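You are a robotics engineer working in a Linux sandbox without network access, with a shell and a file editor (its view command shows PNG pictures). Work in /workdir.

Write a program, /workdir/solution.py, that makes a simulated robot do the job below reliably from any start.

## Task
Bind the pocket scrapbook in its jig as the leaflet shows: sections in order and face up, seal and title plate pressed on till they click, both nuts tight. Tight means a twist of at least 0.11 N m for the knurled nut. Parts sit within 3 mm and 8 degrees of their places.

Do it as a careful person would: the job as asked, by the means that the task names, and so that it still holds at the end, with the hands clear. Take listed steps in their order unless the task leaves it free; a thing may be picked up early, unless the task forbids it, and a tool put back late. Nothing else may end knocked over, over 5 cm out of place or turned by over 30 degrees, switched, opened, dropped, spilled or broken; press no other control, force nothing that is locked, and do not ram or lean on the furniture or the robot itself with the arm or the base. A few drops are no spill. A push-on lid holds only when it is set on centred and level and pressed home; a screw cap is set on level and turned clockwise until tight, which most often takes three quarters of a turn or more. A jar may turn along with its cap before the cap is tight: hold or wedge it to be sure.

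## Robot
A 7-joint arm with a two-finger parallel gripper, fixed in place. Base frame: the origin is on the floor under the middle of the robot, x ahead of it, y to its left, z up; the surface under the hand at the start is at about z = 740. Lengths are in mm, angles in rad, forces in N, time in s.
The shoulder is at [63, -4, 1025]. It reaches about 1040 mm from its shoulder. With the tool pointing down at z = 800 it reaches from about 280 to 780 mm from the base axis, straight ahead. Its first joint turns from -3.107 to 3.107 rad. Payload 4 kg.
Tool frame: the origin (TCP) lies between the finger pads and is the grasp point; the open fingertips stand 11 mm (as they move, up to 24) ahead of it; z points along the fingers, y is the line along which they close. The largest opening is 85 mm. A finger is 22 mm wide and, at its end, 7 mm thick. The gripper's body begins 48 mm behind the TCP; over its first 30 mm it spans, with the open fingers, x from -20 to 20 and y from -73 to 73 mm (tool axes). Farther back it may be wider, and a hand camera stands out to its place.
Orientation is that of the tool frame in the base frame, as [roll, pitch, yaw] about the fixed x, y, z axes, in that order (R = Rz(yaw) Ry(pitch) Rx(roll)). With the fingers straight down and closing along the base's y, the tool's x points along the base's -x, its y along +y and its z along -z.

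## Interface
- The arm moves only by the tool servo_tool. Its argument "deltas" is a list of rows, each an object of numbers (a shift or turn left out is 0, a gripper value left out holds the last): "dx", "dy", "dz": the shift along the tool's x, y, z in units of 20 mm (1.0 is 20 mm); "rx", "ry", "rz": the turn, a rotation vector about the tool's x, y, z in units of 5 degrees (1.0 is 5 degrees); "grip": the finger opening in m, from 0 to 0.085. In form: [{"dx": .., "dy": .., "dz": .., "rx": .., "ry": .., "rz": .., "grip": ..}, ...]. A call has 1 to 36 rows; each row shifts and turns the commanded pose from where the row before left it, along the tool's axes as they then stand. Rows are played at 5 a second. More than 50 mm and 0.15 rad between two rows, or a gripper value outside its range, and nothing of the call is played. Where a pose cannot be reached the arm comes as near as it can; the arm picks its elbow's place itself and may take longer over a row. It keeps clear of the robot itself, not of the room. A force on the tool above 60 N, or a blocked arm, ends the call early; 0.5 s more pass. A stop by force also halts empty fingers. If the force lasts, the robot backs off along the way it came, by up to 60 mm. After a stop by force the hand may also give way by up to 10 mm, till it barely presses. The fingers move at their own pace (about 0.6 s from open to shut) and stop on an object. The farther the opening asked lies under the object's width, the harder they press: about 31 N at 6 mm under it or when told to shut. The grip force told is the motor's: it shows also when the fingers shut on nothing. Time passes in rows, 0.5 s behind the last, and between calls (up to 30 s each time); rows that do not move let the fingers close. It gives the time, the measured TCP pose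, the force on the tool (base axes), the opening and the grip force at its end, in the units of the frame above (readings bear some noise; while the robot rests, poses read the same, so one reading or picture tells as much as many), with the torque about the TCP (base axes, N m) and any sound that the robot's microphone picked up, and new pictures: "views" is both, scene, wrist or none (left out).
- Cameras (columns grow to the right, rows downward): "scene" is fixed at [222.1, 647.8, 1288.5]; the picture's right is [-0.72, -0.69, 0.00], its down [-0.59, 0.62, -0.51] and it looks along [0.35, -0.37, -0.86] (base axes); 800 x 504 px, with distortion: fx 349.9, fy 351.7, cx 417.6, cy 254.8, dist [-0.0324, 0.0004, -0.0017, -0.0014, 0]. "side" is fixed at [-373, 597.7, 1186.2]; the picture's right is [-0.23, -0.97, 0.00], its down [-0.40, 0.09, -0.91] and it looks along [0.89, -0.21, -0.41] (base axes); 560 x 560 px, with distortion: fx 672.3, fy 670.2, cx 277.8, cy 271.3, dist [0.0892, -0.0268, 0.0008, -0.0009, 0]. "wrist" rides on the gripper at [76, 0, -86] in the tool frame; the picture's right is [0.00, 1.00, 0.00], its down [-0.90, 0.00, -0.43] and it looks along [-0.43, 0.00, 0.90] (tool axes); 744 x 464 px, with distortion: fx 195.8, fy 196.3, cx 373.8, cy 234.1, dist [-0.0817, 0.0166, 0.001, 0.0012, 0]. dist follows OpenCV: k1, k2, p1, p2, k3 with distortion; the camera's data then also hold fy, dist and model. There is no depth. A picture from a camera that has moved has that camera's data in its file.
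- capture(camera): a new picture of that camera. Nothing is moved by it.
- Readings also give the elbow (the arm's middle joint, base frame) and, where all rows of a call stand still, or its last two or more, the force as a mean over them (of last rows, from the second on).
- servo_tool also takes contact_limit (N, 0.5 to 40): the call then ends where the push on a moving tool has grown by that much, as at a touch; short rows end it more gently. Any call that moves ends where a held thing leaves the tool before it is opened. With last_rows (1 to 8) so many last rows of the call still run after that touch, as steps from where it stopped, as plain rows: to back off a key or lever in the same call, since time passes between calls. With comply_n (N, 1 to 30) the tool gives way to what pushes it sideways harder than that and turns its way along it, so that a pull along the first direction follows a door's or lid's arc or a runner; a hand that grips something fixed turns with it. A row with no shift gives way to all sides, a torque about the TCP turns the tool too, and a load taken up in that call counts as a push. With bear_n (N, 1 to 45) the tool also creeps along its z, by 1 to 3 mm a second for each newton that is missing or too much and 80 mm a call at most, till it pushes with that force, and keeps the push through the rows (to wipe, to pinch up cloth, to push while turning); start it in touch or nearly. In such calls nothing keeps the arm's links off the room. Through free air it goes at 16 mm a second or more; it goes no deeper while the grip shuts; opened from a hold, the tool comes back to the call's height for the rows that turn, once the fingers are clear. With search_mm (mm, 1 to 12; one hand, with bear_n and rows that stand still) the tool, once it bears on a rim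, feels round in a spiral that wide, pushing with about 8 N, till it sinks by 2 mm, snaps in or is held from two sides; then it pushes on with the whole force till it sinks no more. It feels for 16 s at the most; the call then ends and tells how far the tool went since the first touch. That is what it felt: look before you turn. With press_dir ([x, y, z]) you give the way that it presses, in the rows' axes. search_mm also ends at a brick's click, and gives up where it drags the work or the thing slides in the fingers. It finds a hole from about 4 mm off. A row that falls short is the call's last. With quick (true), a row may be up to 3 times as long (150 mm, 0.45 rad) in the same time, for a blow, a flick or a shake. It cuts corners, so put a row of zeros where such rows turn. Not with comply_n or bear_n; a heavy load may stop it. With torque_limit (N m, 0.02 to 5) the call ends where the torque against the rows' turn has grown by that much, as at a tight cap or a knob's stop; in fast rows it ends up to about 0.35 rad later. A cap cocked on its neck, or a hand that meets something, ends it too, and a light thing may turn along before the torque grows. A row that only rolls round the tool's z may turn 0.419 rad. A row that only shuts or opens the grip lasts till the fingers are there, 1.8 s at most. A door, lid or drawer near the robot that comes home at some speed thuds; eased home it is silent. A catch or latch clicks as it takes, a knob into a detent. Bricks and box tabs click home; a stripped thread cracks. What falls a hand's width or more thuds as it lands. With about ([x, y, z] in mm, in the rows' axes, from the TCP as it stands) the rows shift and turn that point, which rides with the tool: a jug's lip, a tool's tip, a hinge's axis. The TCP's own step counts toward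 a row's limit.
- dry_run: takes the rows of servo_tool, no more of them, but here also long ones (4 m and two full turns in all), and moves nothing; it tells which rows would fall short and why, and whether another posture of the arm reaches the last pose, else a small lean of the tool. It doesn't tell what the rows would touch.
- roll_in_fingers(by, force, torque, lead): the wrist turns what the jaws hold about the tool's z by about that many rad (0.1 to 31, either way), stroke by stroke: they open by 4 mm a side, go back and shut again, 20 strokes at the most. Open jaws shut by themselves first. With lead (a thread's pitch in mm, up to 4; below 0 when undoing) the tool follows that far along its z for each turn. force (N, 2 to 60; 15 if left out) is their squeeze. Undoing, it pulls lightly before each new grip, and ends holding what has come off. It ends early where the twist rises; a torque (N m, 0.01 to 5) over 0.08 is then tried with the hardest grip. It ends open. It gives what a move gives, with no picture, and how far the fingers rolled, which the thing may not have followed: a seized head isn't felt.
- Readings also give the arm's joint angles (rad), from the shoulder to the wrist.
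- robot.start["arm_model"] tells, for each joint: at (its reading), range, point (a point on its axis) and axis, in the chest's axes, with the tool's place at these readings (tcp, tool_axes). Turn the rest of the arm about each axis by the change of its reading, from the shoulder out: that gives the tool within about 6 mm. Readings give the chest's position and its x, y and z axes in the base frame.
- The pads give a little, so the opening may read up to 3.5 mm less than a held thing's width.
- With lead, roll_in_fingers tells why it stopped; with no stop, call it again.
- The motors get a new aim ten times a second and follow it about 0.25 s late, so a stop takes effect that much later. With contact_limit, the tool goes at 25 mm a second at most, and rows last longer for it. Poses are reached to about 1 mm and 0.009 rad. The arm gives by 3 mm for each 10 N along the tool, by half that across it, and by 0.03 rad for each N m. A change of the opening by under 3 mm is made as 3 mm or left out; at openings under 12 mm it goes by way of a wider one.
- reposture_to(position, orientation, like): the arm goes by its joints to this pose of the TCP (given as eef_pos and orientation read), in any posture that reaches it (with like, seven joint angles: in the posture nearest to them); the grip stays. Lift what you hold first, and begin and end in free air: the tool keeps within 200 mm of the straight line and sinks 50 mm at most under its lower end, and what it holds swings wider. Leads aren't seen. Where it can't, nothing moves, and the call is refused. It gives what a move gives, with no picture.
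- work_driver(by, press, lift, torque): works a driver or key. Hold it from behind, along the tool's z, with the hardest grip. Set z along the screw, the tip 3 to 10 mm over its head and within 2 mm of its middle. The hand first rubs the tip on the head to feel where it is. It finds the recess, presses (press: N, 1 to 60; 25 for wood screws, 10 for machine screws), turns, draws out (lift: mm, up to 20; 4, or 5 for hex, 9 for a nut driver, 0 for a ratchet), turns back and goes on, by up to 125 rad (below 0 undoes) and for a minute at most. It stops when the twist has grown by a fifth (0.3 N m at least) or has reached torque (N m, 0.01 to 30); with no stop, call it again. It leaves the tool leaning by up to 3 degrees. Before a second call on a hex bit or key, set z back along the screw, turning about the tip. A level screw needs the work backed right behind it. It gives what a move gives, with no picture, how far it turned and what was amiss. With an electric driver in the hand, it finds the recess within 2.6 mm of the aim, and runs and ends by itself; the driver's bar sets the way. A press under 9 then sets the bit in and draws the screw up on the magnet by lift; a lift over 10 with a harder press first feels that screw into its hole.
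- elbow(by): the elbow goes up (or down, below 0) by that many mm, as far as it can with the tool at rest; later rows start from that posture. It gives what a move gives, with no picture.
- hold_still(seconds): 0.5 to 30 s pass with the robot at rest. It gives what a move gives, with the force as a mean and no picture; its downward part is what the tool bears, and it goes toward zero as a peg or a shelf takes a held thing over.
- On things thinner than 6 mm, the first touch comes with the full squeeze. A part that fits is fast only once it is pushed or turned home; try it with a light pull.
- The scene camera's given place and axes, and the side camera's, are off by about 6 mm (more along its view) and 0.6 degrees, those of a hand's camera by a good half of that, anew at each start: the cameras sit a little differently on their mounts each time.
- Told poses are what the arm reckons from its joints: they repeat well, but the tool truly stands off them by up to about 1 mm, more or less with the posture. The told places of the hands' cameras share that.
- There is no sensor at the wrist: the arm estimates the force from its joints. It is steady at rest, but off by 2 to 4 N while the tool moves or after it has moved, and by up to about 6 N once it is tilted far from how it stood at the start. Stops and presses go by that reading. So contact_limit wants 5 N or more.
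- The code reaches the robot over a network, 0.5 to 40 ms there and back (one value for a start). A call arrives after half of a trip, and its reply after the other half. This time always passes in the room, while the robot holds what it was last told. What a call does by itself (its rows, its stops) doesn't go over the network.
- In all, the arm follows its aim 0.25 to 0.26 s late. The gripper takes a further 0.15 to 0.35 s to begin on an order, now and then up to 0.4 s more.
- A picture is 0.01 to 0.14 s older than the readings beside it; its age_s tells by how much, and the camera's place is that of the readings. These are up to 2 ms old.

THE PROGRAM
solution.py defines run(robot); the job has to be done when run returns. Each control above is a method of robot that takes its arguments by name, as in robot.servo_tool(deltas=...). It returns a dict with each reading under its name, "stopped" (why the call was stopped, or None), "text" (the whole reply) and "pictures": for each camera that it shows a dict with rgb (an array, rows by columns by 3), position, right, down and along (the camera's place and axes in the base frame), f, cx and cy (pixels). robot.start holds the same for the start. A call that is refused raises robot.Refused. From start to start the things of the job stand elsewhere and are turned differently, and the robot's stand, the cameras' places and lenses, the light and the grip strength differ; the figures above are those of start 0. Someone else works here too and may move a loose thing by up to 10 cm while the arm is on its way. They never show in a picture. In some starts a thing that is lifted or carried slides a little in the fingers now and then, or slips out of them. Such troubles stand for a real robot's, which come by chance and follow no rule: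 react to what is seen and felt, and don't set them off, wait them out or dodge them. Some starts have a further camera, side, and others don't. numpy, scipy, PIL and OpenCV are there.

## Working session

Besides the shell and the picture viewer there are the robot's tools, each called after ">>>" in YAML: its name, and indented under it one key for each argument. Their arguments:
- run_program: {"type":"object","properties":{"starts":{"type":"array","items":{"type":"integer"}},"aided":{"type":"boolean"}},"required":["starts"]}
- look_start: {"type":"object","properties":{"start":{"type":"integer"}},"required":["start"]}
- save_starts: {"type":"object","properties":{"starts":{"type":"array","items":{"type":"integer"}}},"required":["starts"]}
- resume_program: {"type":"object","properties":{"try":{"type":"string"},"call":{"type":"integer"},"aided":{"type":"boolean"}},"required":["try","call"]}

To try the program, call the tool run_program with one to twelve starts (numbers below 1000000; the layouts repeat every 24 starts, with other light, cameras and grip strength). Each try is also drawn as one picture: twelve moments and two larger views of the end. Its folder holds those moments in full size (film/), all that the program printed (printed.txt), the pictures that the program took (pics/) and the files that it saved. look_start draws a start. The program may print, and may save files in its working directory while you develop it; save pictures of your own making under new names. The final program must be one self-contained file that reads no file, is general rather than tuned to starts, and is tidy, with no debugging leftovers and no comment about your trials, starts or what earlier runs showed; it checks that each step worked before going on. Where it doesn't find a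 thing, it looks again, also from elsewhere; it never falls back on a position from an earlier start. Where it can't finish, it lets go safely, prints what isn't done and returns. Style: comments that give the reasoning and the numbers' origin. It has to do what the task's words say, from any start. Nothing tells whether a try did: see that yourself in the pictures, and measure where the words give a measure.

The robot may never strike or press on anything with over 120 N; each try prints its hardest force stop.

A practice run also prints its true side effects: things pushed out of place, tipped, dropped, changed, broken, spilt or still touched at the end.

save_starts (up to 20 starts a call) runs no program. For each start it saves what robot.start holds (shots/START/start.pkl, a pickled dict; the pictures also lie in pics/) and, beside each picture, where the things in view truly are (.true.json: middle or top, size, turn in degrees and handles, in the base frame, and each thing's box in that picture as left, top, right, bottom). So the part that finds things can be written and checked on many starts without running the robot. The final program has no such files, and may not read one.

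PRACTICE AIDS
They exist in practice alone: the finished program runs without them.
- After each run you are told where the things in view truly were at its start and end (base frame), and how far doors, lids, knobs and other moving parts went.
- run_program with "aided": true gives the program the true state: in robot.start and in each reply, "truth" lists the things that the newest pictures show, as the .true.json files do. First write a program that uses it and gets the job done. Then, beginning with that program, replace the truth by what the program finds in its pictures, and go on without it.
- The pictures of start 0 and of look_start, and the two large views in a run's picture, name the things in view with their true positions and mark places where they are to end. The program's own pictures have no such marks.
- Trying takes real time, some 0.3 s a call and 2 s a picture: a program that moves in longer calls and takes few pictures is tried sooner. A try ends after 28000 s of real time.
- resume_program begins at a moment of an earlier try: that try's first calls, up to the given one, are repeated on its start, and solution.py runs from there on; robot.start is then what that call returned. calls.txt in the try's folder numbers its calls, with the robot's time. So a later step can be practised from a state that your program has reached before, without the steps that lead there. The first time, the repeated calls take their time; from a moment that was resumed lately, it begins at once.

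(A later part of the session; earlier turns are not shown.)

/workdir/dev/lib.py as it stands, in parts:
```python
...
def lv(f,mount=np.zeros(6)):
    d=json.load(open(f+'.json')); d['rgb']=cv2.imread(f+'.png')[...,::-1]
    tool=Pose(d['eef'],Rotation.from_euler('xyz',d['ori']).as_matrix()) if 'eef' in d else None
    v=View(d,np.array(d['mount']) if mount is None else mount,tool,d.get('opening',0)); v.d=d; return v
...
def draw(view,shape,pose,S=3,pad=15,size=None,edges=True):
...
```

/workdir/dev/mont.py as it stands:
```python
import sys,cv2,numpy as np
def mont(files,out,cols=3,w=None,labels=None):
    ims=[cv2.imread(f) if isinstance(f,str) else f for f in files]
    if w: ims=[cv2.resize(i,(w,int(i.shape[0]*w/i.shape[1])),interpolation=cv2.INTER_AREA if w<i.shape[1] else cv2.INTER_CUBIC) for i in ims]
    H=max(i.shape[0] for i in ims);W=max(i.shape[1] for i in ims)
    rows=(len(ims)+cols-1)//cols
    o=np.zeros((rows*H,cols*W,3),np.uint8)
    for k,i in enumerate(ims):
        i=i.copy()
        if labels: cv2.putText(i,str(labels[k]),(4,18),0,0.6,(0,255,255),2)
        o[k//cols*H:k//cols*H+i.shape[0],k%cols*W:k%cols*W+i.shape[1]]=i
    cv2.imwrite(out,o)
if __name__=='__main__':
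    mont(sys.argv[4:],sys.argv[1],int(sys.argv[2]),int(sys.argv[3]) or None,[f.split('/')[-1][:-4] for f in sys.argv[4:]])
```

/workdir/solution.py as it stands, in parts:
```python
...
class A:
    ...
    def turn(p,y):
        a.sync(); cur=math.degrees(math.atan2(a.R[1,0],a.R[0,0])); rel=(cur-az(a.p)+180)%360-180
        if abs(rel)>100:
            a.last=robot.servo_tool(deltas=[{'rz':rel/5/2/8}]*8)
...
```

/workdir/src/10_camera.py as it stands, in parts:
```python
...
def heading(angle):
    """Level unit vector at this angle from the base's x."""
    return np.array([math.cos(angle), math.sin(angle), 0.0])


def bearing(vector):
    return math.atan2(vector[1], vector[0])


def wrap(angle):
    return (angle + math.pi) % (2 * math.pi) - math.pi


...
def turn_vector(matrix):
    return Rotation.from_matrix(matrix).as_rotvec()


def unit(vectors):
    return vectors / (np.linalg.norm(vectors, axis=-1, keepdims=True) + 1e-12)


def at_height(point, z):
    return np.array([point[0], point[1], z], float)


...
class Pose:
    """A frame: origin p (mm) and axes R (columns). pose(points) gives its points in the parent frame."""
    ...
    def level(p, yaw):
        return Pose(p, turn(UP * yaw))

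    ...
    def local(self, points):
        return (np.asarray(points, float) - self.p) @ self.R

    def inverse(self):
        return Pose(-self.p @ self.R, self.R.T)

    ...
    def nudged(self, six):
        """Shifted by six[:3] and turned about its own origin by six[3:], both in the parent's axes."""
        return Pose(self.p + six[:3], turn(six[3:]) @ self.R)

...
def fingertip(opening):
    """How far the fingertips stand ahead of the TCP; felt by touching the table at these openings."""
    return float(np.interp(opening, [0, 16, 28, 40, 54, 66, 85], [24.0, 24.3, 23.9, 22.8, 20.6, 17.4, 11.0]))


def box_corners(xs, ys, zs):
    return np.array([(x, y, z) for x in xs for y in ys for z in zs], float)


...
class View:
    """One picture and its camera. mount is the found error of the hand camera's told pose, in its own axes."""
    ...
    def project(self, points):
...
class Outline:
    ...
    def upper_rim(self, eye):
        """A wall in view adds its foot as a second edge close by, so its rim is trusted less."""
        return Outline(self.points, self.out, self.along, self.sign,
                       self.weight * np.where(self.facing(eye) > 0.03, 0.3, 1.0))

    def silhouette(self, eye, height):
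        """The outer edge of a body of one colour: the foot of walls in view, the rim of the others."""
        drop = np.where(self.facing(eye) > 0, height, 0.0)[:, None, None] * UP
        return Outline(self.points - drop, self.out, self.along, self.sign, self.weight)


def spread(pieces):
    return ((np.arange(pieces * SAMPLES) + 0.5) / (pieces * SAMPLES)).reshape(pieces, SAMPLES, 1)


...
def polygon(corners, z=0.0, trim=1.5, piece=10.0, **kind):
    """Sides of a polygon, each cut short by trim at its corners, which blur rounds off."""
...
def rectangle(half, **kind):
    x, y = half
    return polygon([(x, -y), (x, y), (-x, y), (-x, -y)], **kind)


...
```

```bash
cd /workdir; tail -n 32 runs/007_start0/solution.py | cut -c1-220; cut -c1-200 runs/007_start0/printed.txt | head -90
```

```text
        return out
    def go(s,p,R=None,grip=None,step=40,views=None,still=0,**k):
        s.sync()
        if R is None:R=s.R
        rows=s.rows(p,R,step)+[{'dx':0} for _ in range(still)]
        if grip is not None: rows[0]['grip']=grip/1000
        while rows:
            kk=dict(k)
            if views and len(rows)<=36: kk['views']=views
            s.last=s.r.servo_tool(deltas=[{a:float(b) for a,b in r.items()} for r in rows[:36]],**kk); rows=rows[36:]
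        L=s.last; s.sync()
        print('go',np.round(p,1),'->',L['eef_pos'],'rerr',np.round(np.degrees(Rot.from_matrix(R.T@s.R).as_rotvec()),2),'F',L['force'],'op',L['opening'],L['grip_force'],'stop',L['stopped'],'t',L['time_s'])
        return L
def run(robot):
    a=A(robot)
    a.go([425,470,880],down(48))
    p0,R0=a.p.copy(),a.R.copy()
    def seq(key,steps,extra=1):
        c=0;out=[]
        for d in steps:
            a.last=robot.servo_tool(deltas=[{key:d/(5 if key[0]=='r' else 20)}]+[{'dx':0}]*extra); a.sync(); c+=d
            v=np.r_[R0.T@(a.p-p0),np.degrees(Rot.from_matrix(R0.T@a.R).as_rotvec())]
            i=['dx','dy','dz','rx','ry','rz'].index(key)
            out.append(f"{c:.1f}:{v[i]:.2f}" if key[0]=='r' else f"{c:.1f}:({v[0]:.1f},{v[1]:.1f},{v[2]:.1f})")
        print(key,' '.join(out))
    seq('rz',[.1]*14+[-.1]*14)
    seq('rz',[1,-1,1,-1,2,-2,2,-2,5,-5,5,-5,.7,-.7])
    seq('dy',[.2]*14+[-.2]*14)
    seq('dy',[3,-3,3,-3,-3,3,-3,3,10,-10,10,-10,1.5,-1.5])
    seq('dx',[.2]*14+[-.2]*14)
    seq('dx',[3,-3,3,-3,-3,3,-3,3,10,-10,10,-10,1.5,-1.5])
    seq('dz',[1]*10+[-10])
go [425 470 880] -> [424.8, 470.2, 879.8] rerr [0.21 0.23 0.1 ] F [0.0, -0.6, 0.3] op 85.1 0.1 stop None t 4.0
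rz 0.1:-0.23 0.2:-0.23 0.3:0.29 0.4:0.29 0.5:0.29 0.6:0.29 0.7:0.29 0.8:0.80 0.9:0.80 1.0:0.80 1.1:0.80 1.2:0.80 1.3:1.32 1.4:1.32 1.3:1.32 1.2:1.32 1.1:1.32 1.0:0.80 0.9:0.80 0.8:0.80 0.7:0.80 0.6:0.
rz 1.0:0.80 0.0:0.00 1.0:0.92 0.0:0.00 2.0:1.78 0.0:-0.17 2.0:1.78 0.0:-0.17 5.0:4.70 0.0:-0.06 5.0:4.93 0.0:-0.11 0.7:0.40 0.0:-0.11
dy 0.2:(0.3,0.3,0.2) 0.4:(0.2,0.4,0.3) 0.6:(0.2,0.4,0.3) 0.8:(0.2,1.2,-0.0) 1.0:(0.2,1.2,-0.0) 1.2:(0.2,1.2,0.1) 1.4:(0.2,1.2,-0.0) 1.6:(0.2,1.2,0.1) 1.8:(0.0,2.4,-0.1) 2.0:(0.0,2.4,-0.1) 2.2:(0.0,2.4
dy 3.0:(-0.1,3.2,-0.0) 0.0:(0.3,-0.1,-0.3) 3.0:(0.0,3.3,-0.0) 0.0:(0.5,-0.3,-0.3) -3.0:(-0.0,-2.4,-0.1) 0.0:(-0.3,-0.5,0.0) -3.0:(0.1,-2.9,0.0) 0.0:(-0.4,0.6,0.1) 10.0:(0.1,10.0,0.4) 0.0:(0.3,0.2,-0.2
dx 0.2:(0.2,0.2,-0.2) 0.4:(0.2,0.2,-0.2) 0.6:(0.2,0.2,-0.2) 0.8:(1.0,0.5,-0.1) 1.0:(1.0,0.5,-0.2) 1.2:(1.0,0.5,-0.2) 1.4:(1.0,0.5,-0.2) 1.6:(1.0,0.5,-0.2) 1.8:(2.0,0.6,-0.4) 2.0:(2.0,0.6,-0.4) 2.2:(2.
dx 3.0:(2.7,0.6,-0.6) 0.0:(-0.3,0.1,-0.6) 3.0:(2.5,0.2,0.1) 0.0:(0.2,0.1,0.2) -3.0:(-3.0,0.1,-0.9) 0.0:(-0.1,0.1,-0.4) -3.0:(-3.0,0.4,-0.0) 0.0:(0.3,0.4,-0.1) 10.0:(9.6,-0.1,0.2) 0.0:(-0.6,0.0,-0.5) 1
dz 1.0:(0.1,0.2,0.8) 2.0:(0.2,0.1,1.8) 3.0:(0.1,-0.1,3.0) 4.0:(0.1,0.2,4.1) 5.0:(-0.0,0.2,5.0) 6.0:(-0.0,0.3,6.2) 7.0:(-0.0,0.2,7.1) 8.0:(-0.2,0.0,8.2) 9.0:(0.0,0.1,9.3) 10.0:(0.0,0.1,9.3) 0.0:(-0.1,0
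```

```bash
cd /workdir; cat > src/20_arm.py <<'EOF'


# ---------------------------------------------------------------- the arm

ROW_MM, ROW_RAD = 20.0, math.radians(5)  # servo_tool's units
MOST_ROWS = 36
SHOULDER = np.array([60.0, 0.0, 1025.0])


def downward(angle):
    """Tool axes with the fingers straight down and the camera's side (tool x) at this angle."""
    return np.c_[heading(angle), np.cross(-UP, heading(angle)), -UP]


def leaning(R):
    """The level turn vector that takes a straight-down tool to these axes."""
    axis = np.cross(-UP, R[:, 2])
    return unit(axis) * math.atan2(np.linalg.norm(axis), -R[2, 2])


def wrist_roll(pose):
    """The camera's side against the direction away from the shoulder; the last joint ends at 175 degrees of it."""
    return wrap(bearing((turn(-leaning(pose.R)) @ pose.R)[:, 0]) - bearing(pose.p - SHOULDER))


def between(a, b, step):
    """Poses along the straight line from a to b. The hand rolls the way round that the last joint allows."""
    lean_a, lean_b = leaning(a.R), leaning(b.R)
    roll = wrist_roll(b) - wrist_roll(a) + wrap(bearing(b.p - SHOULDER) - bearing(a.p - SHOULDER))
    first = wrist_roll(a) + bearing(a.p - SHOULDER)
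    swing = abs(roll) + np.linalg.norm(lean_b - lean_a)
    count = max(1, math.ceil(max(np.linalg.norm(b.p - a.p) / step, swing / 0.13)))
    return [Pose(a.p + s * (b.p - a.p), turn(lean_a + s * (lean_b - lean_a)) @ downward(first + s * roll))
            for s in np.arange(1, count + 1) / count]


class Arm:
    """The controls in terms of poses. aim is the commanded pose, from which the next rows count."""

    def __init__(self, robot):
        self.robot = robot
        self.mount = np.zeros(6)
        self.read(robot.start)
        self.aim = self.pose

    def read(self, reply):
        self.reply = reply
        self.pose = Pose(reply["eef_pos"], Rotation.from_euler("xyz", reply["orientation"]).as_matrix())
        self.opening, self.force = reply["opening"], np.array(reply["force"], float)
        self.stopped = reply.get("stopped")

    def rows(self, poses):
        rows = []
        for before, after in zip([self.aim] + poses, poses):
            step = np.r_[before.local(after.p) / ROW_MM, turn_vector(before.R.T @ after.R) / ROW_RAD]
            rows.append(dict(zip(("dx", "dy", "dz", "rx", "ry", "rz"), map(float, step))))
        return rows

    def play(self, poses, grip=None, **options):
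        """Runs one row a pose; False if a call was stopped."""
        for first in range(0, len(poses), MOST_ROWS):
            part = poses[first:first + MOST_ROWS]
            rows = self.rows(part)
            if grip is not None:
                rows[0]["grip"] = float(np.clip(grip, 0, 85)) / 1000
            self.read(self.robot.servo_tool(deltas=rows, **options))
            self.aim = part[-1]
            # After a stop, a shortfall or a yielding move the robot counts on from where it stands.
            if self.stopped or "bear_n" in options or np.linalg.norm(self.aim.p - self.pose.p) > 5:
                self.aim = self.pose
            if self.stopped:
                return False
        return True

    def move(self, *goals, step=40.0, rest=1, **options):
        poses = [self.aim]
        for goal in goals:
            poses += between(poses[-1], goal, step)
        return self.play(poses[1:] + poses[-1:] * rest, **options)

    def grip(self, opening):
        self.play([self.aim], grip=opening)

    def look(self):
        picture = self.robot.capture(camera="wrist")["pictures"]["wrist"]
        return View(picture, self.mount, self.pose, self.opening)
EOF
cat > dev/build.sh <<'EOF'
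#!/bin/bash
# build.sh [extra files]: concatenates src/*.py (+extras) into solution.py
cd /workdir; cat src/*.py "$@" > solution.py; python -m py_compile solution.py && wc -l solution.py
EOF
chmod +x dev/build.sh
cat > dev/xdev.py <<'EOF'

import json,os,time
np.set_printoptions(precision=2,suppress=True,linewidth=170)
_n=[0]
def save(view,tag,arm=None):
    f=f'v{_n[0]:03d}_{tag}'; _n[0]+=1
    cv2.imwrite(f+'.png',view.rgb[...,::-1].astype(np.uint8))
    R=view.told.R
    d=dict(position=view.told.p.tolist(),right=R[:,0].tolist(),down=R[:,1].tolist(),along=R[:,2].tolist(),f=view.focal[0],fy=view.focal[1],cx=view.middle[0],cy=view.middle[1],dist=view.dist.tolist(),opening=view.opening)
    if view.tool is not None: d.update(eef=view.tool.p.tolist(),ori=Rotation.from_matrix(view.tool.R).as_euler('xyz').tolist())
    if arm: d['mount']=list(map(float,arm.mount))
    json.dump(d,open(f+'.json','w')); return view
def say(a,tag,text=False):
    r=a.reply
    print(f"[{r['time_s']:.0f}] {tag}: p",a.pose.p,'aim-p',a.aim.p-a.pose.p,'F',a.force,'T',r['ft_torque'],'op',a.opening,r['grip_force'],'stop',a.stopped, '| '+' '.join(l for l in r['text'].split('\n') if not any(l.startswith(k) for k in ('time_s','eef_pos','orient','force','ft_','opening','grip_f','joint','elbow','chest','truth'))) [:400] if text else '')
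EOF
cat > dev/e1.py <<'EOF'
ix,iy,ox,oy,ax,ay,h=28.6,54.7,36.6,62.7,14.7,36.7,5.6
b=[polygon([(sx*x,sy*y) for x,y in ((ix,iy),(ax,iy),(ax,oy),(ox,oy),(ox,ay),(ix,ay))],z=h,sign=1) for sx in(-1,1) for sy in(-1,1)]
b=sum(b[1:],b[0]); r=rectangle((50,75),piece=15)
jigshape=lambda eye: b.silhouette(eye,h)+r.upper_rim(eye)
def run(robot):
    a=Arm(robot)
    T={t['name'].replace(' section',''):t for t in robot.start['truth']}
    tp=lambda n,z:Pose.level(T[n]['centre'][:2]+[z],math.radians(T[n]['yaw']))
    J=tp('binding jig',757); az=bearing(J.p-SHOULDER)
    a.move(Pose(a.pose.p,downward(az+2.0)),grip=0)
    V=[]
    a.move(Pose(J([0,-60,203]),downward(J.yaw+math.pi/2)),rest=2); V.append(save(a.look(),'cal'))
    for d in (-90,-30,30,90):
        a.move(Pose(J.p+UP*108,downward(az+math.radians(d))),rest=2); V.append(save(a.look(),'cal'))
    print(robot.capture(camera='wrist').keys())
    f=Fit(V,jigshape,J,(10,10,.1,.002,.002,.1),(12,8,5,3,2,1.5),np.zeros(6)); a.mount=f.mount; J=f.pose
    print('jig',J.p,math.degrees(J.yaw),f.mount)
    D=downward(J.yaw+math.pi/2)
    for name,p in (('jig top',J([0,0,0])),('bracket',J([32,50,0])),('table',J([0,-90,0])+[70,190,0])):
        a.move(Pose(at_height(p,830),D),Pose(at_height(p,800),D)); a.move(Pose(at_height(p,755),D),step=2,contact_limit=6); say(a,name,True); print(name,a.pose.p[2]-24)
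        a.move(Pose(at_height(p,870),D))
    B=tp('back cover',751); G=downward(B.yaw+math.pi/2)
    a.move(Pose(B.p+UP*120,G),grip=75); save(a.look(),'back',a)
    a.move(Pose(B.p+UP*(20.2-1),G),step=20); save(a.look(),'back',a)
    a.grip(45); say(a,'grip',True); save(a.look(),'backheld',a)
    a.move(Pose(B.p+UP*70,G),step=20); say(a,'lift'); save(a.look(),'backheld',a)
    a.move(Pose(J.p+UP*70,D)); save(a.look(),'backheld',a)
    a.move(Pose(J.p+UP*32,D)); say(a,'over'); save(a.look(),'backheld',a)
    a.move(Pose(J.p+UP*15,D),step=2,contact_limit=6); say(a,'down',True); save(a.look(),'backheld',a)
    a.grip(70); say(a,'open',True)
    a.move(Pose(J.p+UP*110,D)); save(a.look(),'backplaced',a)
    for dx,dy,z in ((-60,-20,110),(60,-20,110),(0,-70,110)):
        a.move(Pose(J([dx,dy,z]),D),rest=2); save(a.look(),'posts',a)
EOF
dev/build.sh dev/xdev.py dev/e1.py
```

```text
465 solution.py
```

>>> run_program:
  starts: [0]
  aided: true

```text
start 0: the program ran to its end; ended at 58 s after 44 calls; force stops 0; side effects: none; picture: runs/010_start0/film.png
truly, at the start (base frame, mm): binding jig middle [425.0, 470.0, 751.0], turned 0.0 degrees; back cover middle [269.0, 339.0, 783.0], turned -3.0 degrees; road map section middle [617.0, 479.0, 753.0], turned 1.0 degrees; marbled section middle [93.0, 348.0, 753.0], turned -2.0 degrees; ledger section middle [625.0, 340.0, 753.0], turned 5.0 degrees; bus ticket section middle [276.0, 479.0, 753.0], turned -4.0 degrees; postage section middle [705.0, 484.0, 753.0], turned 1.0 degrees; music section middle [181.0, 344.0, 753.0], turned -2.0 degrees; blue patterned section middle [529.0, 474.0, 753.0], turned 5.0 degrees; moth section middle [100.0, 488.0, 753.0], turned -4.0 degrees; dictionary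 section middle [713.0, 345.0, 753.0], turned 1.0 degrees; shell section middle [188.0, 484.0, 753.0], turned -2.0 degrees; front cover middle [537.0, 335.0, 753.0], turned 3.0 degrees; brass spine strip middle [409.0, 598.0, 752.0], turned 82.0 degrees; bee seal medallion middle [380.0, 349.0, 754.0], turned 5.0 degrees; title plate middle [443.0, 355.0, 753.0], turned 5.0 degrees
truly, at the end (base frame, mm): binding jig middle [425.0, 470.0, 751.0], turned 0.0 degrees; back cover middle [269.0, 339.0, 783.0], turned -3.0 degrees; road map section middle [617.0, 479.0, 753.0], turned 1.0 degrees; marbled section middle [93.0, 348.0, 753.0], turned -2.0 degrees; ledger section middle [625.0, 340.0, 753.0], turned 5.0 degrees; bus ticket section middle [276.0, 479.0, 753.0], turned -4.0 degrees; postage section middle [705.0, 484.0, 753.0], turned 1.0 degrees; music section middle [181.0, 344.0, 753.0], turned -2.0 degrees; blue patterned section middle [529.0, 474.0, 753.0], turned 5.0 degrees; moth section middle [100.0, 488.0, 753.0], turned -4.0 degrees; dictionary section middle [713.0, 345.0, 753.0], turned 1.0 degrees; shell section middle [188.0, 484.0, 753.0], turned -2.0 degrees; front cover middle [537.0, 335.0, 753.0], turned 3.0 degrees; brass spine strip middle [409.0, 598.0, 752.0], turned 82.0 degrees; bee seal medallion middle [380.0, 349.0, 754.0], turned 5.0 degrees; title plate middle [443.0, 355.0, 753.0], turned 5.0 degrees
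dict_keys(['stopped', 'text', 'taken', 'truth', 'pictures'])
jig [425.37 471.04 757.  ] -0.2630213933316758 [  0.     1.42 -10.19  -0.     0.01  -0.  ]
[23] jig top: p [425.2 471.3 781.9] aim-p [0. 0. 0.] F [-0.2 -0.3  0.5] T [-0.05, 0.02, 0.09] op 0.0 25.2 stop stopped in row 12: the force on the tool changed by as much as was asked; the commanded pose now lies on the row's line, as far along as the tool got | stopped in row 12: the force on the tool changed by as much as was asked; the commanded pose now lies on the row's line, as far along as the tool got
jig top 757.9
[28] bracket: p [457.7 520.2 786.9] aim-p [0. 0. 0.] F [ 0.  -1.6  1.1] T [0.15, 0.09, 0.06] op 0.0 25.2 stop stopped in row 10: the force on the tool changed by as much as was asked; the commanded pose now lies on the row's line, as far along as the tool got | stopped in row 10: the force on the tool changed by as much as was asked; the commanded pose now lies on the row's line, as far along as the tool got
bracket 762.9
[36] table: p [495.5 571.2 764.2] aim-p [0. 0. 0.] F [-1.5 -1.3  1.2] T [0.12, -0.14, 0.17] op 0.0 24.8 stop stopped in row 21: the force on the tool changed by as much as was asked; the commanded pose now lies on the row's line, as far along as the tool got | stopped in row 21: the force on the tool changed by as much as was asked; the commanded pose now lies on the row's line, as far along as the tool got
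table 740.2
[44] grip: p [269.1 339.1 769.2] aim-p [-0.1 -0.1  1. ] F [ 0.5 -0.3  0.2] T [-0.1, 0.05, 0.08] op 56.0 31.2 stop None | mean force: [0.5, -0.47, 0.31]
[45] lift: p [269.  338.9 820. ] aim-p [0. 0. 0.] F [ 0.2 -0.6 -0.4] T [0.0, 0.13, -0.12] op 44.8 0.0 stop stopped in row 4: the held thing left the tool; the commanded pose is now the measured one 
[48] over: p [425.5 471.4 788.5] aim-p [-0.13 -0.36  0.5 ] F [0.3 0.2 0.5] T [-0.15, 0.12, -0.05] op 44.8 0.2 stop None 
[51] down: p [425.2 470.8 779.9] aim-p [0. 0. 0.] F [ 0.7 -0.7  0.8] T [-0.14, 0.16, 0.03] op 44.8 0.6 stop stopped in row 8: the force on the tool changed by as much as was asked; the commanded pose now lies on the row's line, as far along as the tool got | stopped in row 8: the force on the tool changed by as much as was asked; the commanded pose now lies on the row's line, as far along as the tool got
[52] open: p [425.2 470.8 779.8] aim-p [0.  0.  0.1] F [ 1.  -0.3  0.2] T [-0.14, 0.15, 0.01] op 70.8 0.0 stop None | mean force: [0.93, -0.36, 0.36]
```

```bash
cd /workdir; ls runs/010_start0 | head -50; cat runs/010_start0/calls.txt | sed -n 22,36p | cut -c1-250; python dev/mont.py view/a.png 2 744 runs/010_start0/v005*.png runs/010_start0/v006*.png runs/010_start0/v007*.png runs/010_start0/v008*.png
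```

```text
calls.txt
film
film.png
pics
printed.txt
solution.py
v000_cal.json
v000_cal.png
v001_cal.json
v001_cal.png
v002_cal.json
v002_cal.png
v003_cal.json
v003_cal.png
v004_cal.json
v004_cal.png
v005_back.json
v005_back.png
v006_back.json
v006_back.png
v007_backheld.json
v007_backheld.png
v008_backheld.json
v008_backheld.png
v009_backheld.json
v009_backheld.png
v010_backheld.json
v010_backheld.png
v011_backheld.json
v011_backheld.png
v012_backplaced.json
v012_backplaced.png
v013_posts.json
v013_posts.png
v014_posts.json
v014_posts.png
v015_posts.json
v015_posts.png
22 40.8 s servo_tool
23 40.8 s capture
24 42.8 s servo_tool
25 42.8 s capture
26 44.0 s servo_tool
27 44.0 s capture
28 45.4 s servo_tool
29 45.4 s capture
30 47.4 s servo_tool
31 47.4 s capture
32 48.4 s servo_tool
33 48.4 s capture
34 50.7 s servo_tool
35 50.7 s capture
36 51.9 s servo_tool
```

View /workdir/view/a.png

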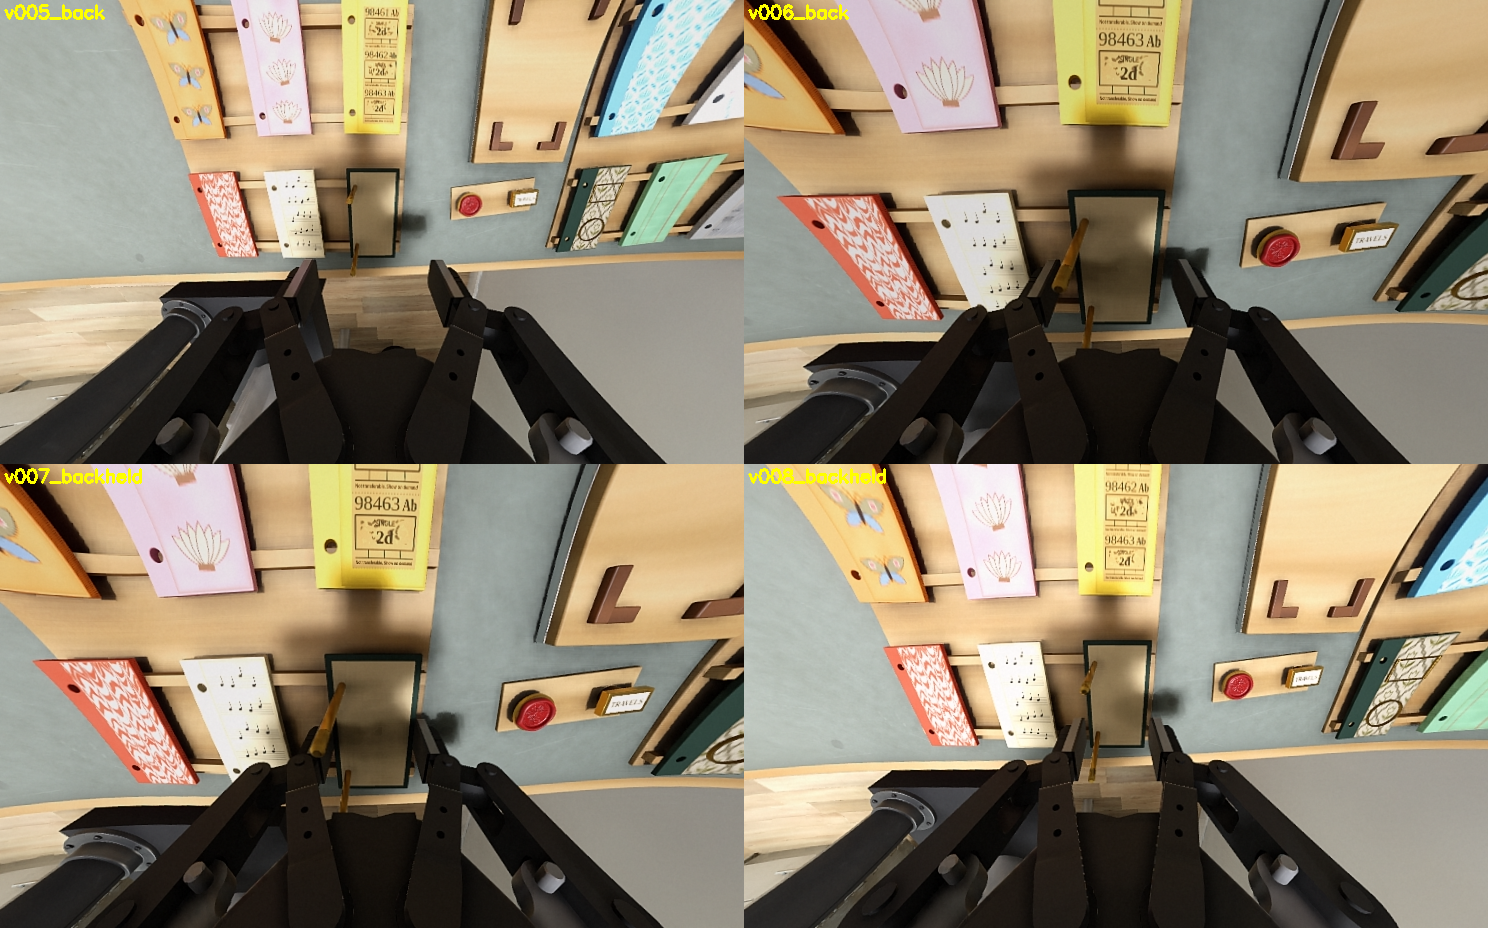

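```bash
cd /workdir; cat > dev/e2.py <<'EOF'
def run(robot):
    a=Arm(robot)
    T={t['name'].replace(' section',''):t for t in robot.start['truth']}
    tp=lambda n,z:Pose.level(T[n]['centre'][:2]+[z],math.radians(T[n]['yaw']))
    def tru(n):
        for t in robot.capture(camera='scene')['truth']+robot.capture(camera='wrist')['truth']:
            if t['name'].startswith(n): return t['centre'],t['yaw'],t['tilt']
    for n,w in (('back cover',56),('music',54)):
        B=tp(n,751); G=downward(B.yaw+math.pi/2)
        a.move(Pose(B.p+UP*120,G),grip=72)
        for depth,step in ((2,20),(2,3),(5,20),(0,3)):
            z=fingertip(w)-depth
            a.move(Pose(B.p+UP*z,G),step=20)
            a.grip(w-10); say(a,f'{n} {depth} {step} grip')
            a.move(Pose(B.p+UP*(z+20),G),step=step); say(a,'  lift'); print('   ',tru(n))
            a.move(Pose(B.p+UP*(z+.5),G),step=step)
            a.grip(72)
        a.move(Pose(B.p+UP*120,G))
EOF
dev/build.sh dev/xdev.py dev/e2.py
```

```text
450 solution.py
```

>>> run_program:
  starts: [0]
  aided: true

```text
start 0: the program ran to its end; ended at 62 s after 60 calls; force stops 0; side effects: none; picture: runs/011_start0/film.png
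truly, at the start (base frame, mm): binding jig middle [425.0, 470.0, 751.0], turned 0.0 degrees; back cover middle [269.0, 339.0, 783.0], turned -3.0 degrees; road map section middle [617.0, 479.0, 753.0], turned 1.0 degrees; marbled section middle [93.0, 348.0, 753.0], turned -2.0 degrees; ledger section middle [625.0, 340.0, 753.0], turned 5.0 degrees; bus ticket section middle [276.0, 479.0, 753.0], turned -4.0 degrees; postage section middle [705.0, 484.0, 753.0], turned 1.0 degrees; music section middle [181.0, 344.0, 753.0], turned -2.0 degrees; blue patterned section middle [529.0, 474.0, 753.0], turned 5.0 degrees; moth section middle [100.0, 488.0, 753.0], turned -4.0 degrees; dictionary section middle [713.0, 345.0, 753.0], turned 1.0 degrees; shell section middle [188.0, 484.0, 753.0], turned -2.0 degrees; front cover middle [537.0, 335.0, 753.0], turned 3.0 degrees; brass spine strip middle [409.0, 598.0, 752.0], turned 82.0 degrees; bee seal medallion middle [380.0, 349.0, 754.0], turned 5.0 degrees; title plate middle [443.0, 355.0, 753.0], turned 5.0 degrees
truly, at the end (base frame, mm): binding jig middle [425.0, 470.0, 751.0], turned 0.0 degrees; back cover middle [269.0, 339.0, 783.0], turned -3.0 degrees; road map section middle [617.0, 479.0, 753.0], turned 1.0 degrees; marbled section middle [93.0, 348.0, 753.0], turned -2.0 degrees; ledger section middle [625.0, 340.0, 753.0], turned 5.0 degrees; bus ticket section middle [276.0, 479.0, 753.0], turned -4.0 degrees; postage section middle [705.0, 484.0, 753.0], turned 1.0 degrees; music section middle [181.0, 344.0, 753.0], turned -2.0 degrees; blue patterned section middle [529.0, 474.0, 753.0], turned 5.0 degrees; moth section middle [100.0, 488.0, 753.0], turned -4.0 degrees; dictionary section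 middle [713.0, 345.0, 753.0], turned 1.0 degrees; shell section middle [188.0, 484.0, 753.0], turned -2.0 degrees; front cover middle [537.0, 335.0, 753.0], turned 3.0 degrees; brass spine strip middle [409.0, 598.0, 752.0], turned 82.0 degrees; bee seal medallion middle [380.0, 349.0, 754.0], turned 5.0 degrees; title plate middle [443.0, 355.0, 753.0], turned 5.0 degrees
[6] back cover 2 20 grip: p [268.8 339.4 768.8] aim-p [ 0.2  -0.4   0.27] F [ 0.4 -0.5  0.8] T [-0.03, 0.13, -0.02] op 56.0 26.3 stop None 
[7]   lift: p [269.  339.2 789.1] aim-p [ 0.   -0.2  -0.03] F [-0.7  0.7 -0.7] T [-0.28, -0.09, -0.19] op 56.0 26.7 stop None 
    ([269.0, 339.0, 803.0], -3.0, 0)
[12] back cover 2 3 grip: p [269.4 338.7 768.8] aim-p [-0.4   0.3   0.27] F [-1.1  0.2  0.5] T [-0.04, -0.13, 0.06] op 56.0 27.7 stop None 
[14]   lift: p [269.  338.8 788.9] aim-p [0.   0.2  0.17] F [-1.2 -0.3 -0.8] T [-0.07, -0.17, -0.2] op 56.0 27.2 stop None 
    ([269.0, 339.0, 802.0], -3.0, 0)
[20] back cover 5 20 grip: p [269.4 339.  765.5] aim-p [-0.4   0.    0.57] F [-0.1 -0.2  0.9] T [0.0, -0.01, 0.09] op 56.0 26.9 stop None 
[20]   lift: p [269.  339.  786.1] aim-p [ 0.    0.   -0.03] F [-0.2 -0.4 -0.5] T [-0.06, -0.07, -0.16] op 56.0 26.5 stop None 
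    ([269.0, 339.0, 803.0], -3.0, 0)
[25] back cover 0 3 grip: p [269.1 339.  770.9] aim-p [-0.1   0.    0.17] F [ 0.  -0.3 -0.2] T [-0.06, -0.07, -0.1] op 56.0 28.8 stop None 
[27]   lift: p [269.3 339.1 791.4] aim-p [-0.3  -0.1  -0.33] F [-0.3 -0.7 -1. ] T [-0.01, 0.01, -0.07] op 56.0 28.3 stop None 
    ([269.0, 339.0, 803.0], -3.0, 0)
[36] music 2 20 grip: p [180.7 344.1 769.4] aim-p [ 0.3 -0.1  0.2] F [-1.2 -0.7 -0.1] T [0.0, -0.11, -0.08] op 54.0 27.4 stop None 
[37]   lift: p [180.6 344.3 790. ] aim-p [ 0.4 -0.3 -0.4] F [ 0.1 -1.1 -0.7] T [0.15, 0.06, -0.13] op 54.0 27.2 stop None 
    ([181.0, 344.0, 774.0], -2.0, 0)
[42] music 2 3 grip: p [180.5 344.2 768.8] aim-p [ 0.5 -0.2  0.8] F [ 0.1 -1.1 -0.1] T [0.02, 0.0, 0.01] op 54.0 27.8 stop None 
[44]   lift: p [180.7 344.4 789.4] aim-p [ 0.3 -0.4  0.2] F [-0.1  0.1 -0.8] T [-0.15, -0.01, -0.29] op 54.0 27.3 stop None 
    ([181.0, 344.0, 774.0], -2.0, 0)
[50] music 5 20 grip: p [180.7 344.1 766.5] aim-p [ 0.3 -0.1  0.1] F [ 0.  -0.7  0.1] T [0.01, -0.01, 0.07] op 54.0 27.2 stop None 
[51]   lift: p [180.8 344.  786.6] aim-p [0.2 0.  0. ] F [-0.4 -0.4 -0.4] T [-0.09, -0.08, -0.24] op 54.0 27.4 stop None 
    ([181.0, 344.0, 774.0], -2.0, 0)
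[55] music 0 3 grip: p [181.1 343.9 771.4] aim-p [-0.1  0.1  0.2] F [0.  0.2 0.3] T [-0.11, -0.03, -0.11] op 54.0 28.4 stop None 
[57]   lift: p [181.1 343.6 792.3] aim-p [-0.1  0.4 -0.7] F [-0.4 -0.4  0. ] T [0.06, -0.03, -0.15] op 54.0 28.9 stop None 
    ([181.0, 343.0, 774.0], -2.0, 0)
```

```bash
cd /workdir; python - <<'EOF'
s=open('dev/e1.py').read()
s=s.replace("36.7,5.6","36.7,5.0").replace("'binding jig',757","'binding jig',758").replace("    print(robot.capture(camera='wrist').keys())\n","")
a=s.index("    for name,p in (('jig top'"); b=s.index("    B=tp('back cover'")
s=s[:a]+s[b:]
s=s.replace("    a.move(Pose(B.p+UP*70,G),step=20); say(a,'lift'); save(a.look(),'backheld',a)\n","""    for z in (30,40,50,60,70):
        a.move(Pose(B.p+UP*z,G),step=20); say(a,'lift'); print([ (t['centre'],t['tilt']) for t in robot.capture(camera='scene')['truth'] if t['name']=='back cover'])
    save(a.look(),'backheld',a)
""")
s=s.replace("((-60,-20,110),(60,-20,110),(0,-70,110))","((0,0,90),(-50,0,90),(40,0,90),(0,-60,90),(0,-115,90),(0,-120,50))")
open('dev/e1.py','w').write(s)
EOF
dev/build.sh dev/xdev.py dev/e1.py
```

```text
463 solution.py
```

>>> run_program:
  starts: [0]
  aided: true

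```text
start 0: the program ran to its end; ended at 44 s after 49 calls; force stops 0; side effects: none; picture: runs/012_start0/film.png
truly, at the start (base frame, mm): binding jig middle [425.0, 470.0, 751.0], turned 0.0 degrees; back cover middle [269.0, 339.0, 783.0], turned -3.0 degrees; road map section middle [617.0, 479.0, 753.0], turned 1.0 degrees; marbled section middle [93.0, 348.0, 753.0], turned -2.0 degrees; ledger section middle [625.0, 340.0, 753.0], turned 5.0 degrees; bus ticket section middle [276.0, 479.0, 753.0], turned -4.0 degrees; postage section middle [705.0, 484.0, 753.0], turned 1.0 degrees; music section middle [181.0, 344.0, 753.0], turned -2.0 degrees; blue patterned section middle [529.0, 474.0, 753.0], turned 5.0 degrees; moth section middle [100.0, 488.0, 753.0], turned -4.0 degrees; dictionary section middle [713.0, 345.0, 753.0], turned 1.0 degrees; shell section middle [188.0, 484.0, 753.0], turned -2.0 degrees; front cover middle [537.0, 335.0, 753.0], turned 3.0 degrees; brass spine strip middle [409.0, 598.0, 752.0], turned 82.0 degrees; bee seal medallion middle [380.0, 349.0, 754.0], turned 5.0 degrees; title plate middle [443.0, 355.0, 753.0], turned 5.0 degrees
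truly, at the end (base frame, mm): binding jig middle [425.0, 470.0, 751.0], turned 0.0 degrees; back cover middle [425.0, 471.0, 792.0], turned 0.0 degrees; road map section middle [617.0, 479.0, 753.0], turned 1.0 degrees; marbled section middle [93.0, 348.0, 753.0], turned -2.0 degrees; ledger section middle [625.0, 340.0, 753.0], turned 5.0 degrees; bus ticket section middle [276.0, 479.0, 753.0], turned -4.0 degrees; postage section middle [705.0, 484.0, 753.0], turned 1.0 degrees; music section middle [181.0, 344.0, 753.0], turned -2.0 degrees; blue patterned section middle [529.0, 474.0, 753.0], turned 5.0 degrees; moth section middle [100.0, 488.0, 753.0], turned -4.0 degrees; dictionary section middle [713.0, 345.0, 753.0], turned 1.0 degrees; shell section middle [188.0, 484.0, 753.0], turned -2.0 degrees; front cover middle [537.0, 335.0, 753.0], turned 3.0 degrees; brass spine strip middle [409.0, 598.0, 752.0], turned 82.0 degrees; bee seal medallion middle [380.0, 349.0, 754.0], turned 5.0 degrees; title plate middle [443.0, 355.0, 753.0], turned 5.0 degrees
jig [425.37 471.01 758.  ] -0.1944352179028669 [ -0.2    1.66 -10.91  -0.     0.01  -0.  ]
[23] grip: p [269.8 338.5 769. ] aim-p [-0.8  0.5  1.2] F [ 0.  -0.2  0.9] T [-0.07, 0.02, 0.12] op 56.0 30.6 stop None | mean force: [0.0, -0.24, 0.82]
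[24] lift: p [269.6 339.5 779.7] aim-p [-0.6 -0.5  1.3] F [ 0.1 -0.2 -0.6] T [-0.21, -0.09, -0.3] op 56.0 31.3 stop None 
[([270.0, 340.0, 793.0], 0)]
[25] lift: p [269.1 338.8 790.2] aim-p [-0.1  0.2  0.8] F [-0.1 -1.1 -1.6] T [0.13, 0.08, -0.19] op 56.0 31.1 stop None 
[([269.0, 340.0, 804.0], 0)]
[26] lift: p [269.6 339.4 800.1] aim-p [-0.6 -0.4  0.9] F [ 0.4 -1.  -1.4] T [-0.06, 0.03, -0.16] op 56.0 31.1 stop None 
[([270.0, 340.0, 814.0], 0)]
[27] lift: p [269.3 338.7 810.4] aim-p [-0.3  0.3  0.6] F [ 0.  -0.8 -1.7] T [0.1, -0.03, -0.21] op 56.0 31.0 stop None 
[([269.0, 340.0, 824.0], 0)]
[28] lift: p [269.9 339.1 820.2] aim-p [-0.9 -0.1  0.8] F [ 0.4 -1.2 -1.1] T [0.01, 0.01, -0.26] op 56.0 30.1 stop None 
[([270.0, 340.0, 834.0], 0)]
[31] over: p [425.4 470.8 789.2] aim-p [-0.03  0.21  0.8 ] F [0.  0.5 0.2] T [-0.07, -0.1, -0.08] op 56.0 31.5 stop None 
[33] down: p [425.6 471.6 780.4] aim-p [0. 0. 0.] F [-0.2 -0.2  2.1] T [0.12, -0.1, 0.02] op 56.0 31.3 stop stopped in row 8: the force on the tool changed by as much as was asked; the commanded pose now lies on the row's line, as far along as the tool got | stopped in row 8: the force on the tool changed by as much as was asked; the commanded pose now lies on the row's line, as far along as the tool got
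[35] open: p [425.6 471.6 780.2] aim-p [0.  0.  0.2] F [-0.4 -0.3  0.8] T [0.03, -0.12, 0.02] op 70.0 0.0 stop None | mean force: [-0.38, -0.24, 1.01]
```

```bash
cd /workdir; ls runs/012_start0/*.png; cd dev; cat > t3.py <<'EOF'
from lib import *
F=sorted(glob.glob('/workdir/runs/012_start0/v*.png'))
ims=[]
for k in (9,13,14,15,16,18):
    v=lv(F[k][:-4],None); 
    P=Pose([425,471,758])(box_corners((-35,35),(-60,60),(0,63))); uv=v.project(P); lo=uv.min(0).clip(0).astype(int); hi=uv.max(0).astype(int)
    c=v.rgb[lo[1]:hi[1],lo[0]:hi[0],::-1].astype(np.uint8); S=min(500/c.shape[1],560/c.shape[0]); ims.append(cv2.resize(c,None,fx=S,fy=S,interpolation=cv2.INTER_CUBIC))
mont(ims,'/workdir/view/a.png',3)
EOF
python t3.py
```

```text
runs/012_start0/film.png
runs/012_start0/v000_cal.png
runs/012_start0/v001_cal.png
runs/012_start0/v002_cal.png
runs/012_start0/v003_cal.png
runs/012_start0/v004_cal.png
runs/012_start0/v005_back.png
runs/012_start0/v006_back.png
runs/012_start0/v007_backheld.png
runs/012_start0/v008_backheld.png
runs/012_start0/v009_backheld.png
runs/012_start0/v010_backheld.png
runs/012_start0/v011_backheld.png
runs/012_start0/v012_backplaced.png
runs/012_start0/v013_posts.png
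runs/012_start0/v014_posts.png
runs/012_start0/v015_posts.png
runs/012_start0/v016_posts.png
runs/012_start0/v017_posts.png
runs/012_start0/v018_posts.png
```

View /workdir/view/a.png

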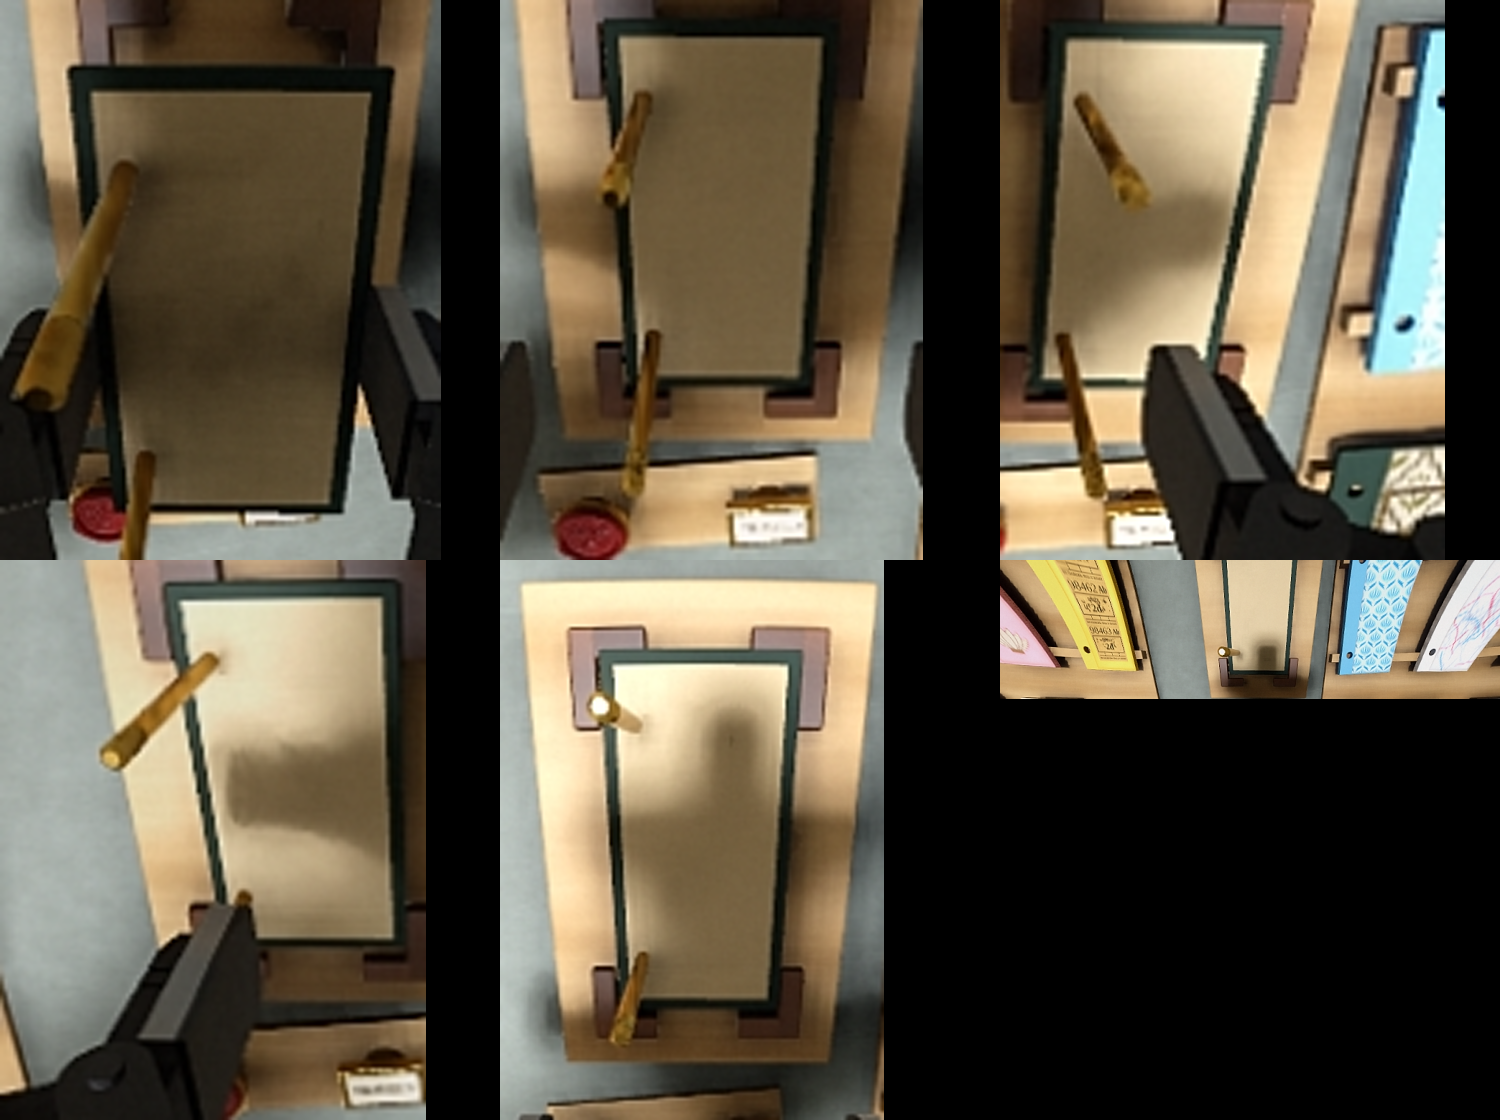

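```bash
cd /workdir/dev; cat > t4.py <<'EOF'
from lib import *
from scipy.optimize import least_squares
def dims(make,d0,V,pose,sig):
    d=np.array(d0,float)
    for it in range(3):
        f=Fit(V,make(d),pose,sig,(5,3,2,1.5))
        def res(x):
            p=f.pose.nudged(x[-6:]);o=[]
            for v,e in zip(V,f.edges):
                P=make(x[:-6])(f.pose.local(v.camera.p)).points
                o.append(((v.project(p(P[e.found]))*e.normal).sum(-1).mean(1)-e.target)*np.sqrt(e.weight))
            return np.r_[np.concatenate(o),x[-6:]*.3/np.array(sig),(x[:-6]-d0)*.05]
        d=least_squares(res,np.r_[d,np.zeros(6)],loss='cauchy',f_scale=.4).x[:-6]
    return d,f
def back(d):
    a,b,px,py,r,ox,oy=d
    o=rectangle((a,b),sign=-1); oo=rectangle((ox,oy),sign=1,weight=.5)
    return lambda eye:o+oo.silhouette(eye,4.5)+rod(eye,(px,py,0),2,46,r,piece=6)+rod(eye,(px,-py,0),2,46,r,piece=6)
if __name__=='__main__':
  F=sorted(glob.glob('/workdir/runs/012_start0/v*.png'))
  V=[lv(F[k][:-4],None) for k in (12,13,14,15,16,17,18)]
  d,f=dims(back,(25,51,-19,35,2.4,28,54),V,Pose([425.5,471.5,765]),(3,3,3,.05,.05,.05));print(d,f.pose.p,np.degrees(turn_vector(f.pose.R)),f.support)
  ims=[draw(V[k],back(d),f.pose,size=(500,560)) for k in (1,4,5)]
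  V=[lv(F[k][:-4],None) for k in (5,6,7)]
  d,f=dims(back,(25,51,-19,35,2.4,28,54),V[:2],Pose.level([269.5,339.5,755.5],-.05),(3,3,3,.05,.05,.05));print(d,f.pose.p,np.degrees(turn_vector(f.pose.R)),f.support)
  for k in (7,8,9,10,11):
    v=lv(F[k][:-4],None); g=v.tool@Pose([0,0,13.5],[[0,1,0],[1,0,0],[0,0,-1]]); f=Fit([v],back(d),g,(3,3,3,.05,.05,.05)); h=v.tool.inverse()@f.pose; print(k,h.p,np.degrees(turn_vector(g.R.T@f.pose.R)),f.support,f.spread[:3])
  mont(ims,'/workdir/view/a.png',3)
EOF
python t4.py
```

```text
Traceback (most recent call last):
  File "/workdir/dev/t4.py", line 22, in <module>
    d,f=dims(back,(25,51,-19,35,2.4,28,54),V,Pose([425.5,471.5,765]),(3,3,3,.05,.05,.05));print(d,f.pose.p,np.degrees(turn_vector(f.pose.R)),f.support)
        ~~~~^^^^^^^^^^^^^^^^^^^^^^^^^^^^^^^^^^^^^^^^^^^^^^^^^^^^^^^^^^^^^^^^^^^^^^^^^^^^^
  File "/workdir/dev/t4.py", line 13, in dims
    d=least_squares(res,np.r_[d,np.zeros(6)],loss='cauchy',f_scale=.4).x[:-6]
      ~~~~~~~~~~~~~^^^^^^^^^^^^^^^^^^^^^^^^^^^^^^^^^^^^^^^^^^^^^^^^^^^
  File "/workdir/dev/t4.py", line 11, in res
    o.append(((v.project(p(P[e.found]))*e.normal).sum(-1).mean(1)-e.target)*np.sqrt(e.weight))
                           ~^^^^^^^^^
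IndexError: boolean index did not match indexed array along axis 0; size of axis is 84 but size of corresponding boolean axis is 90
```

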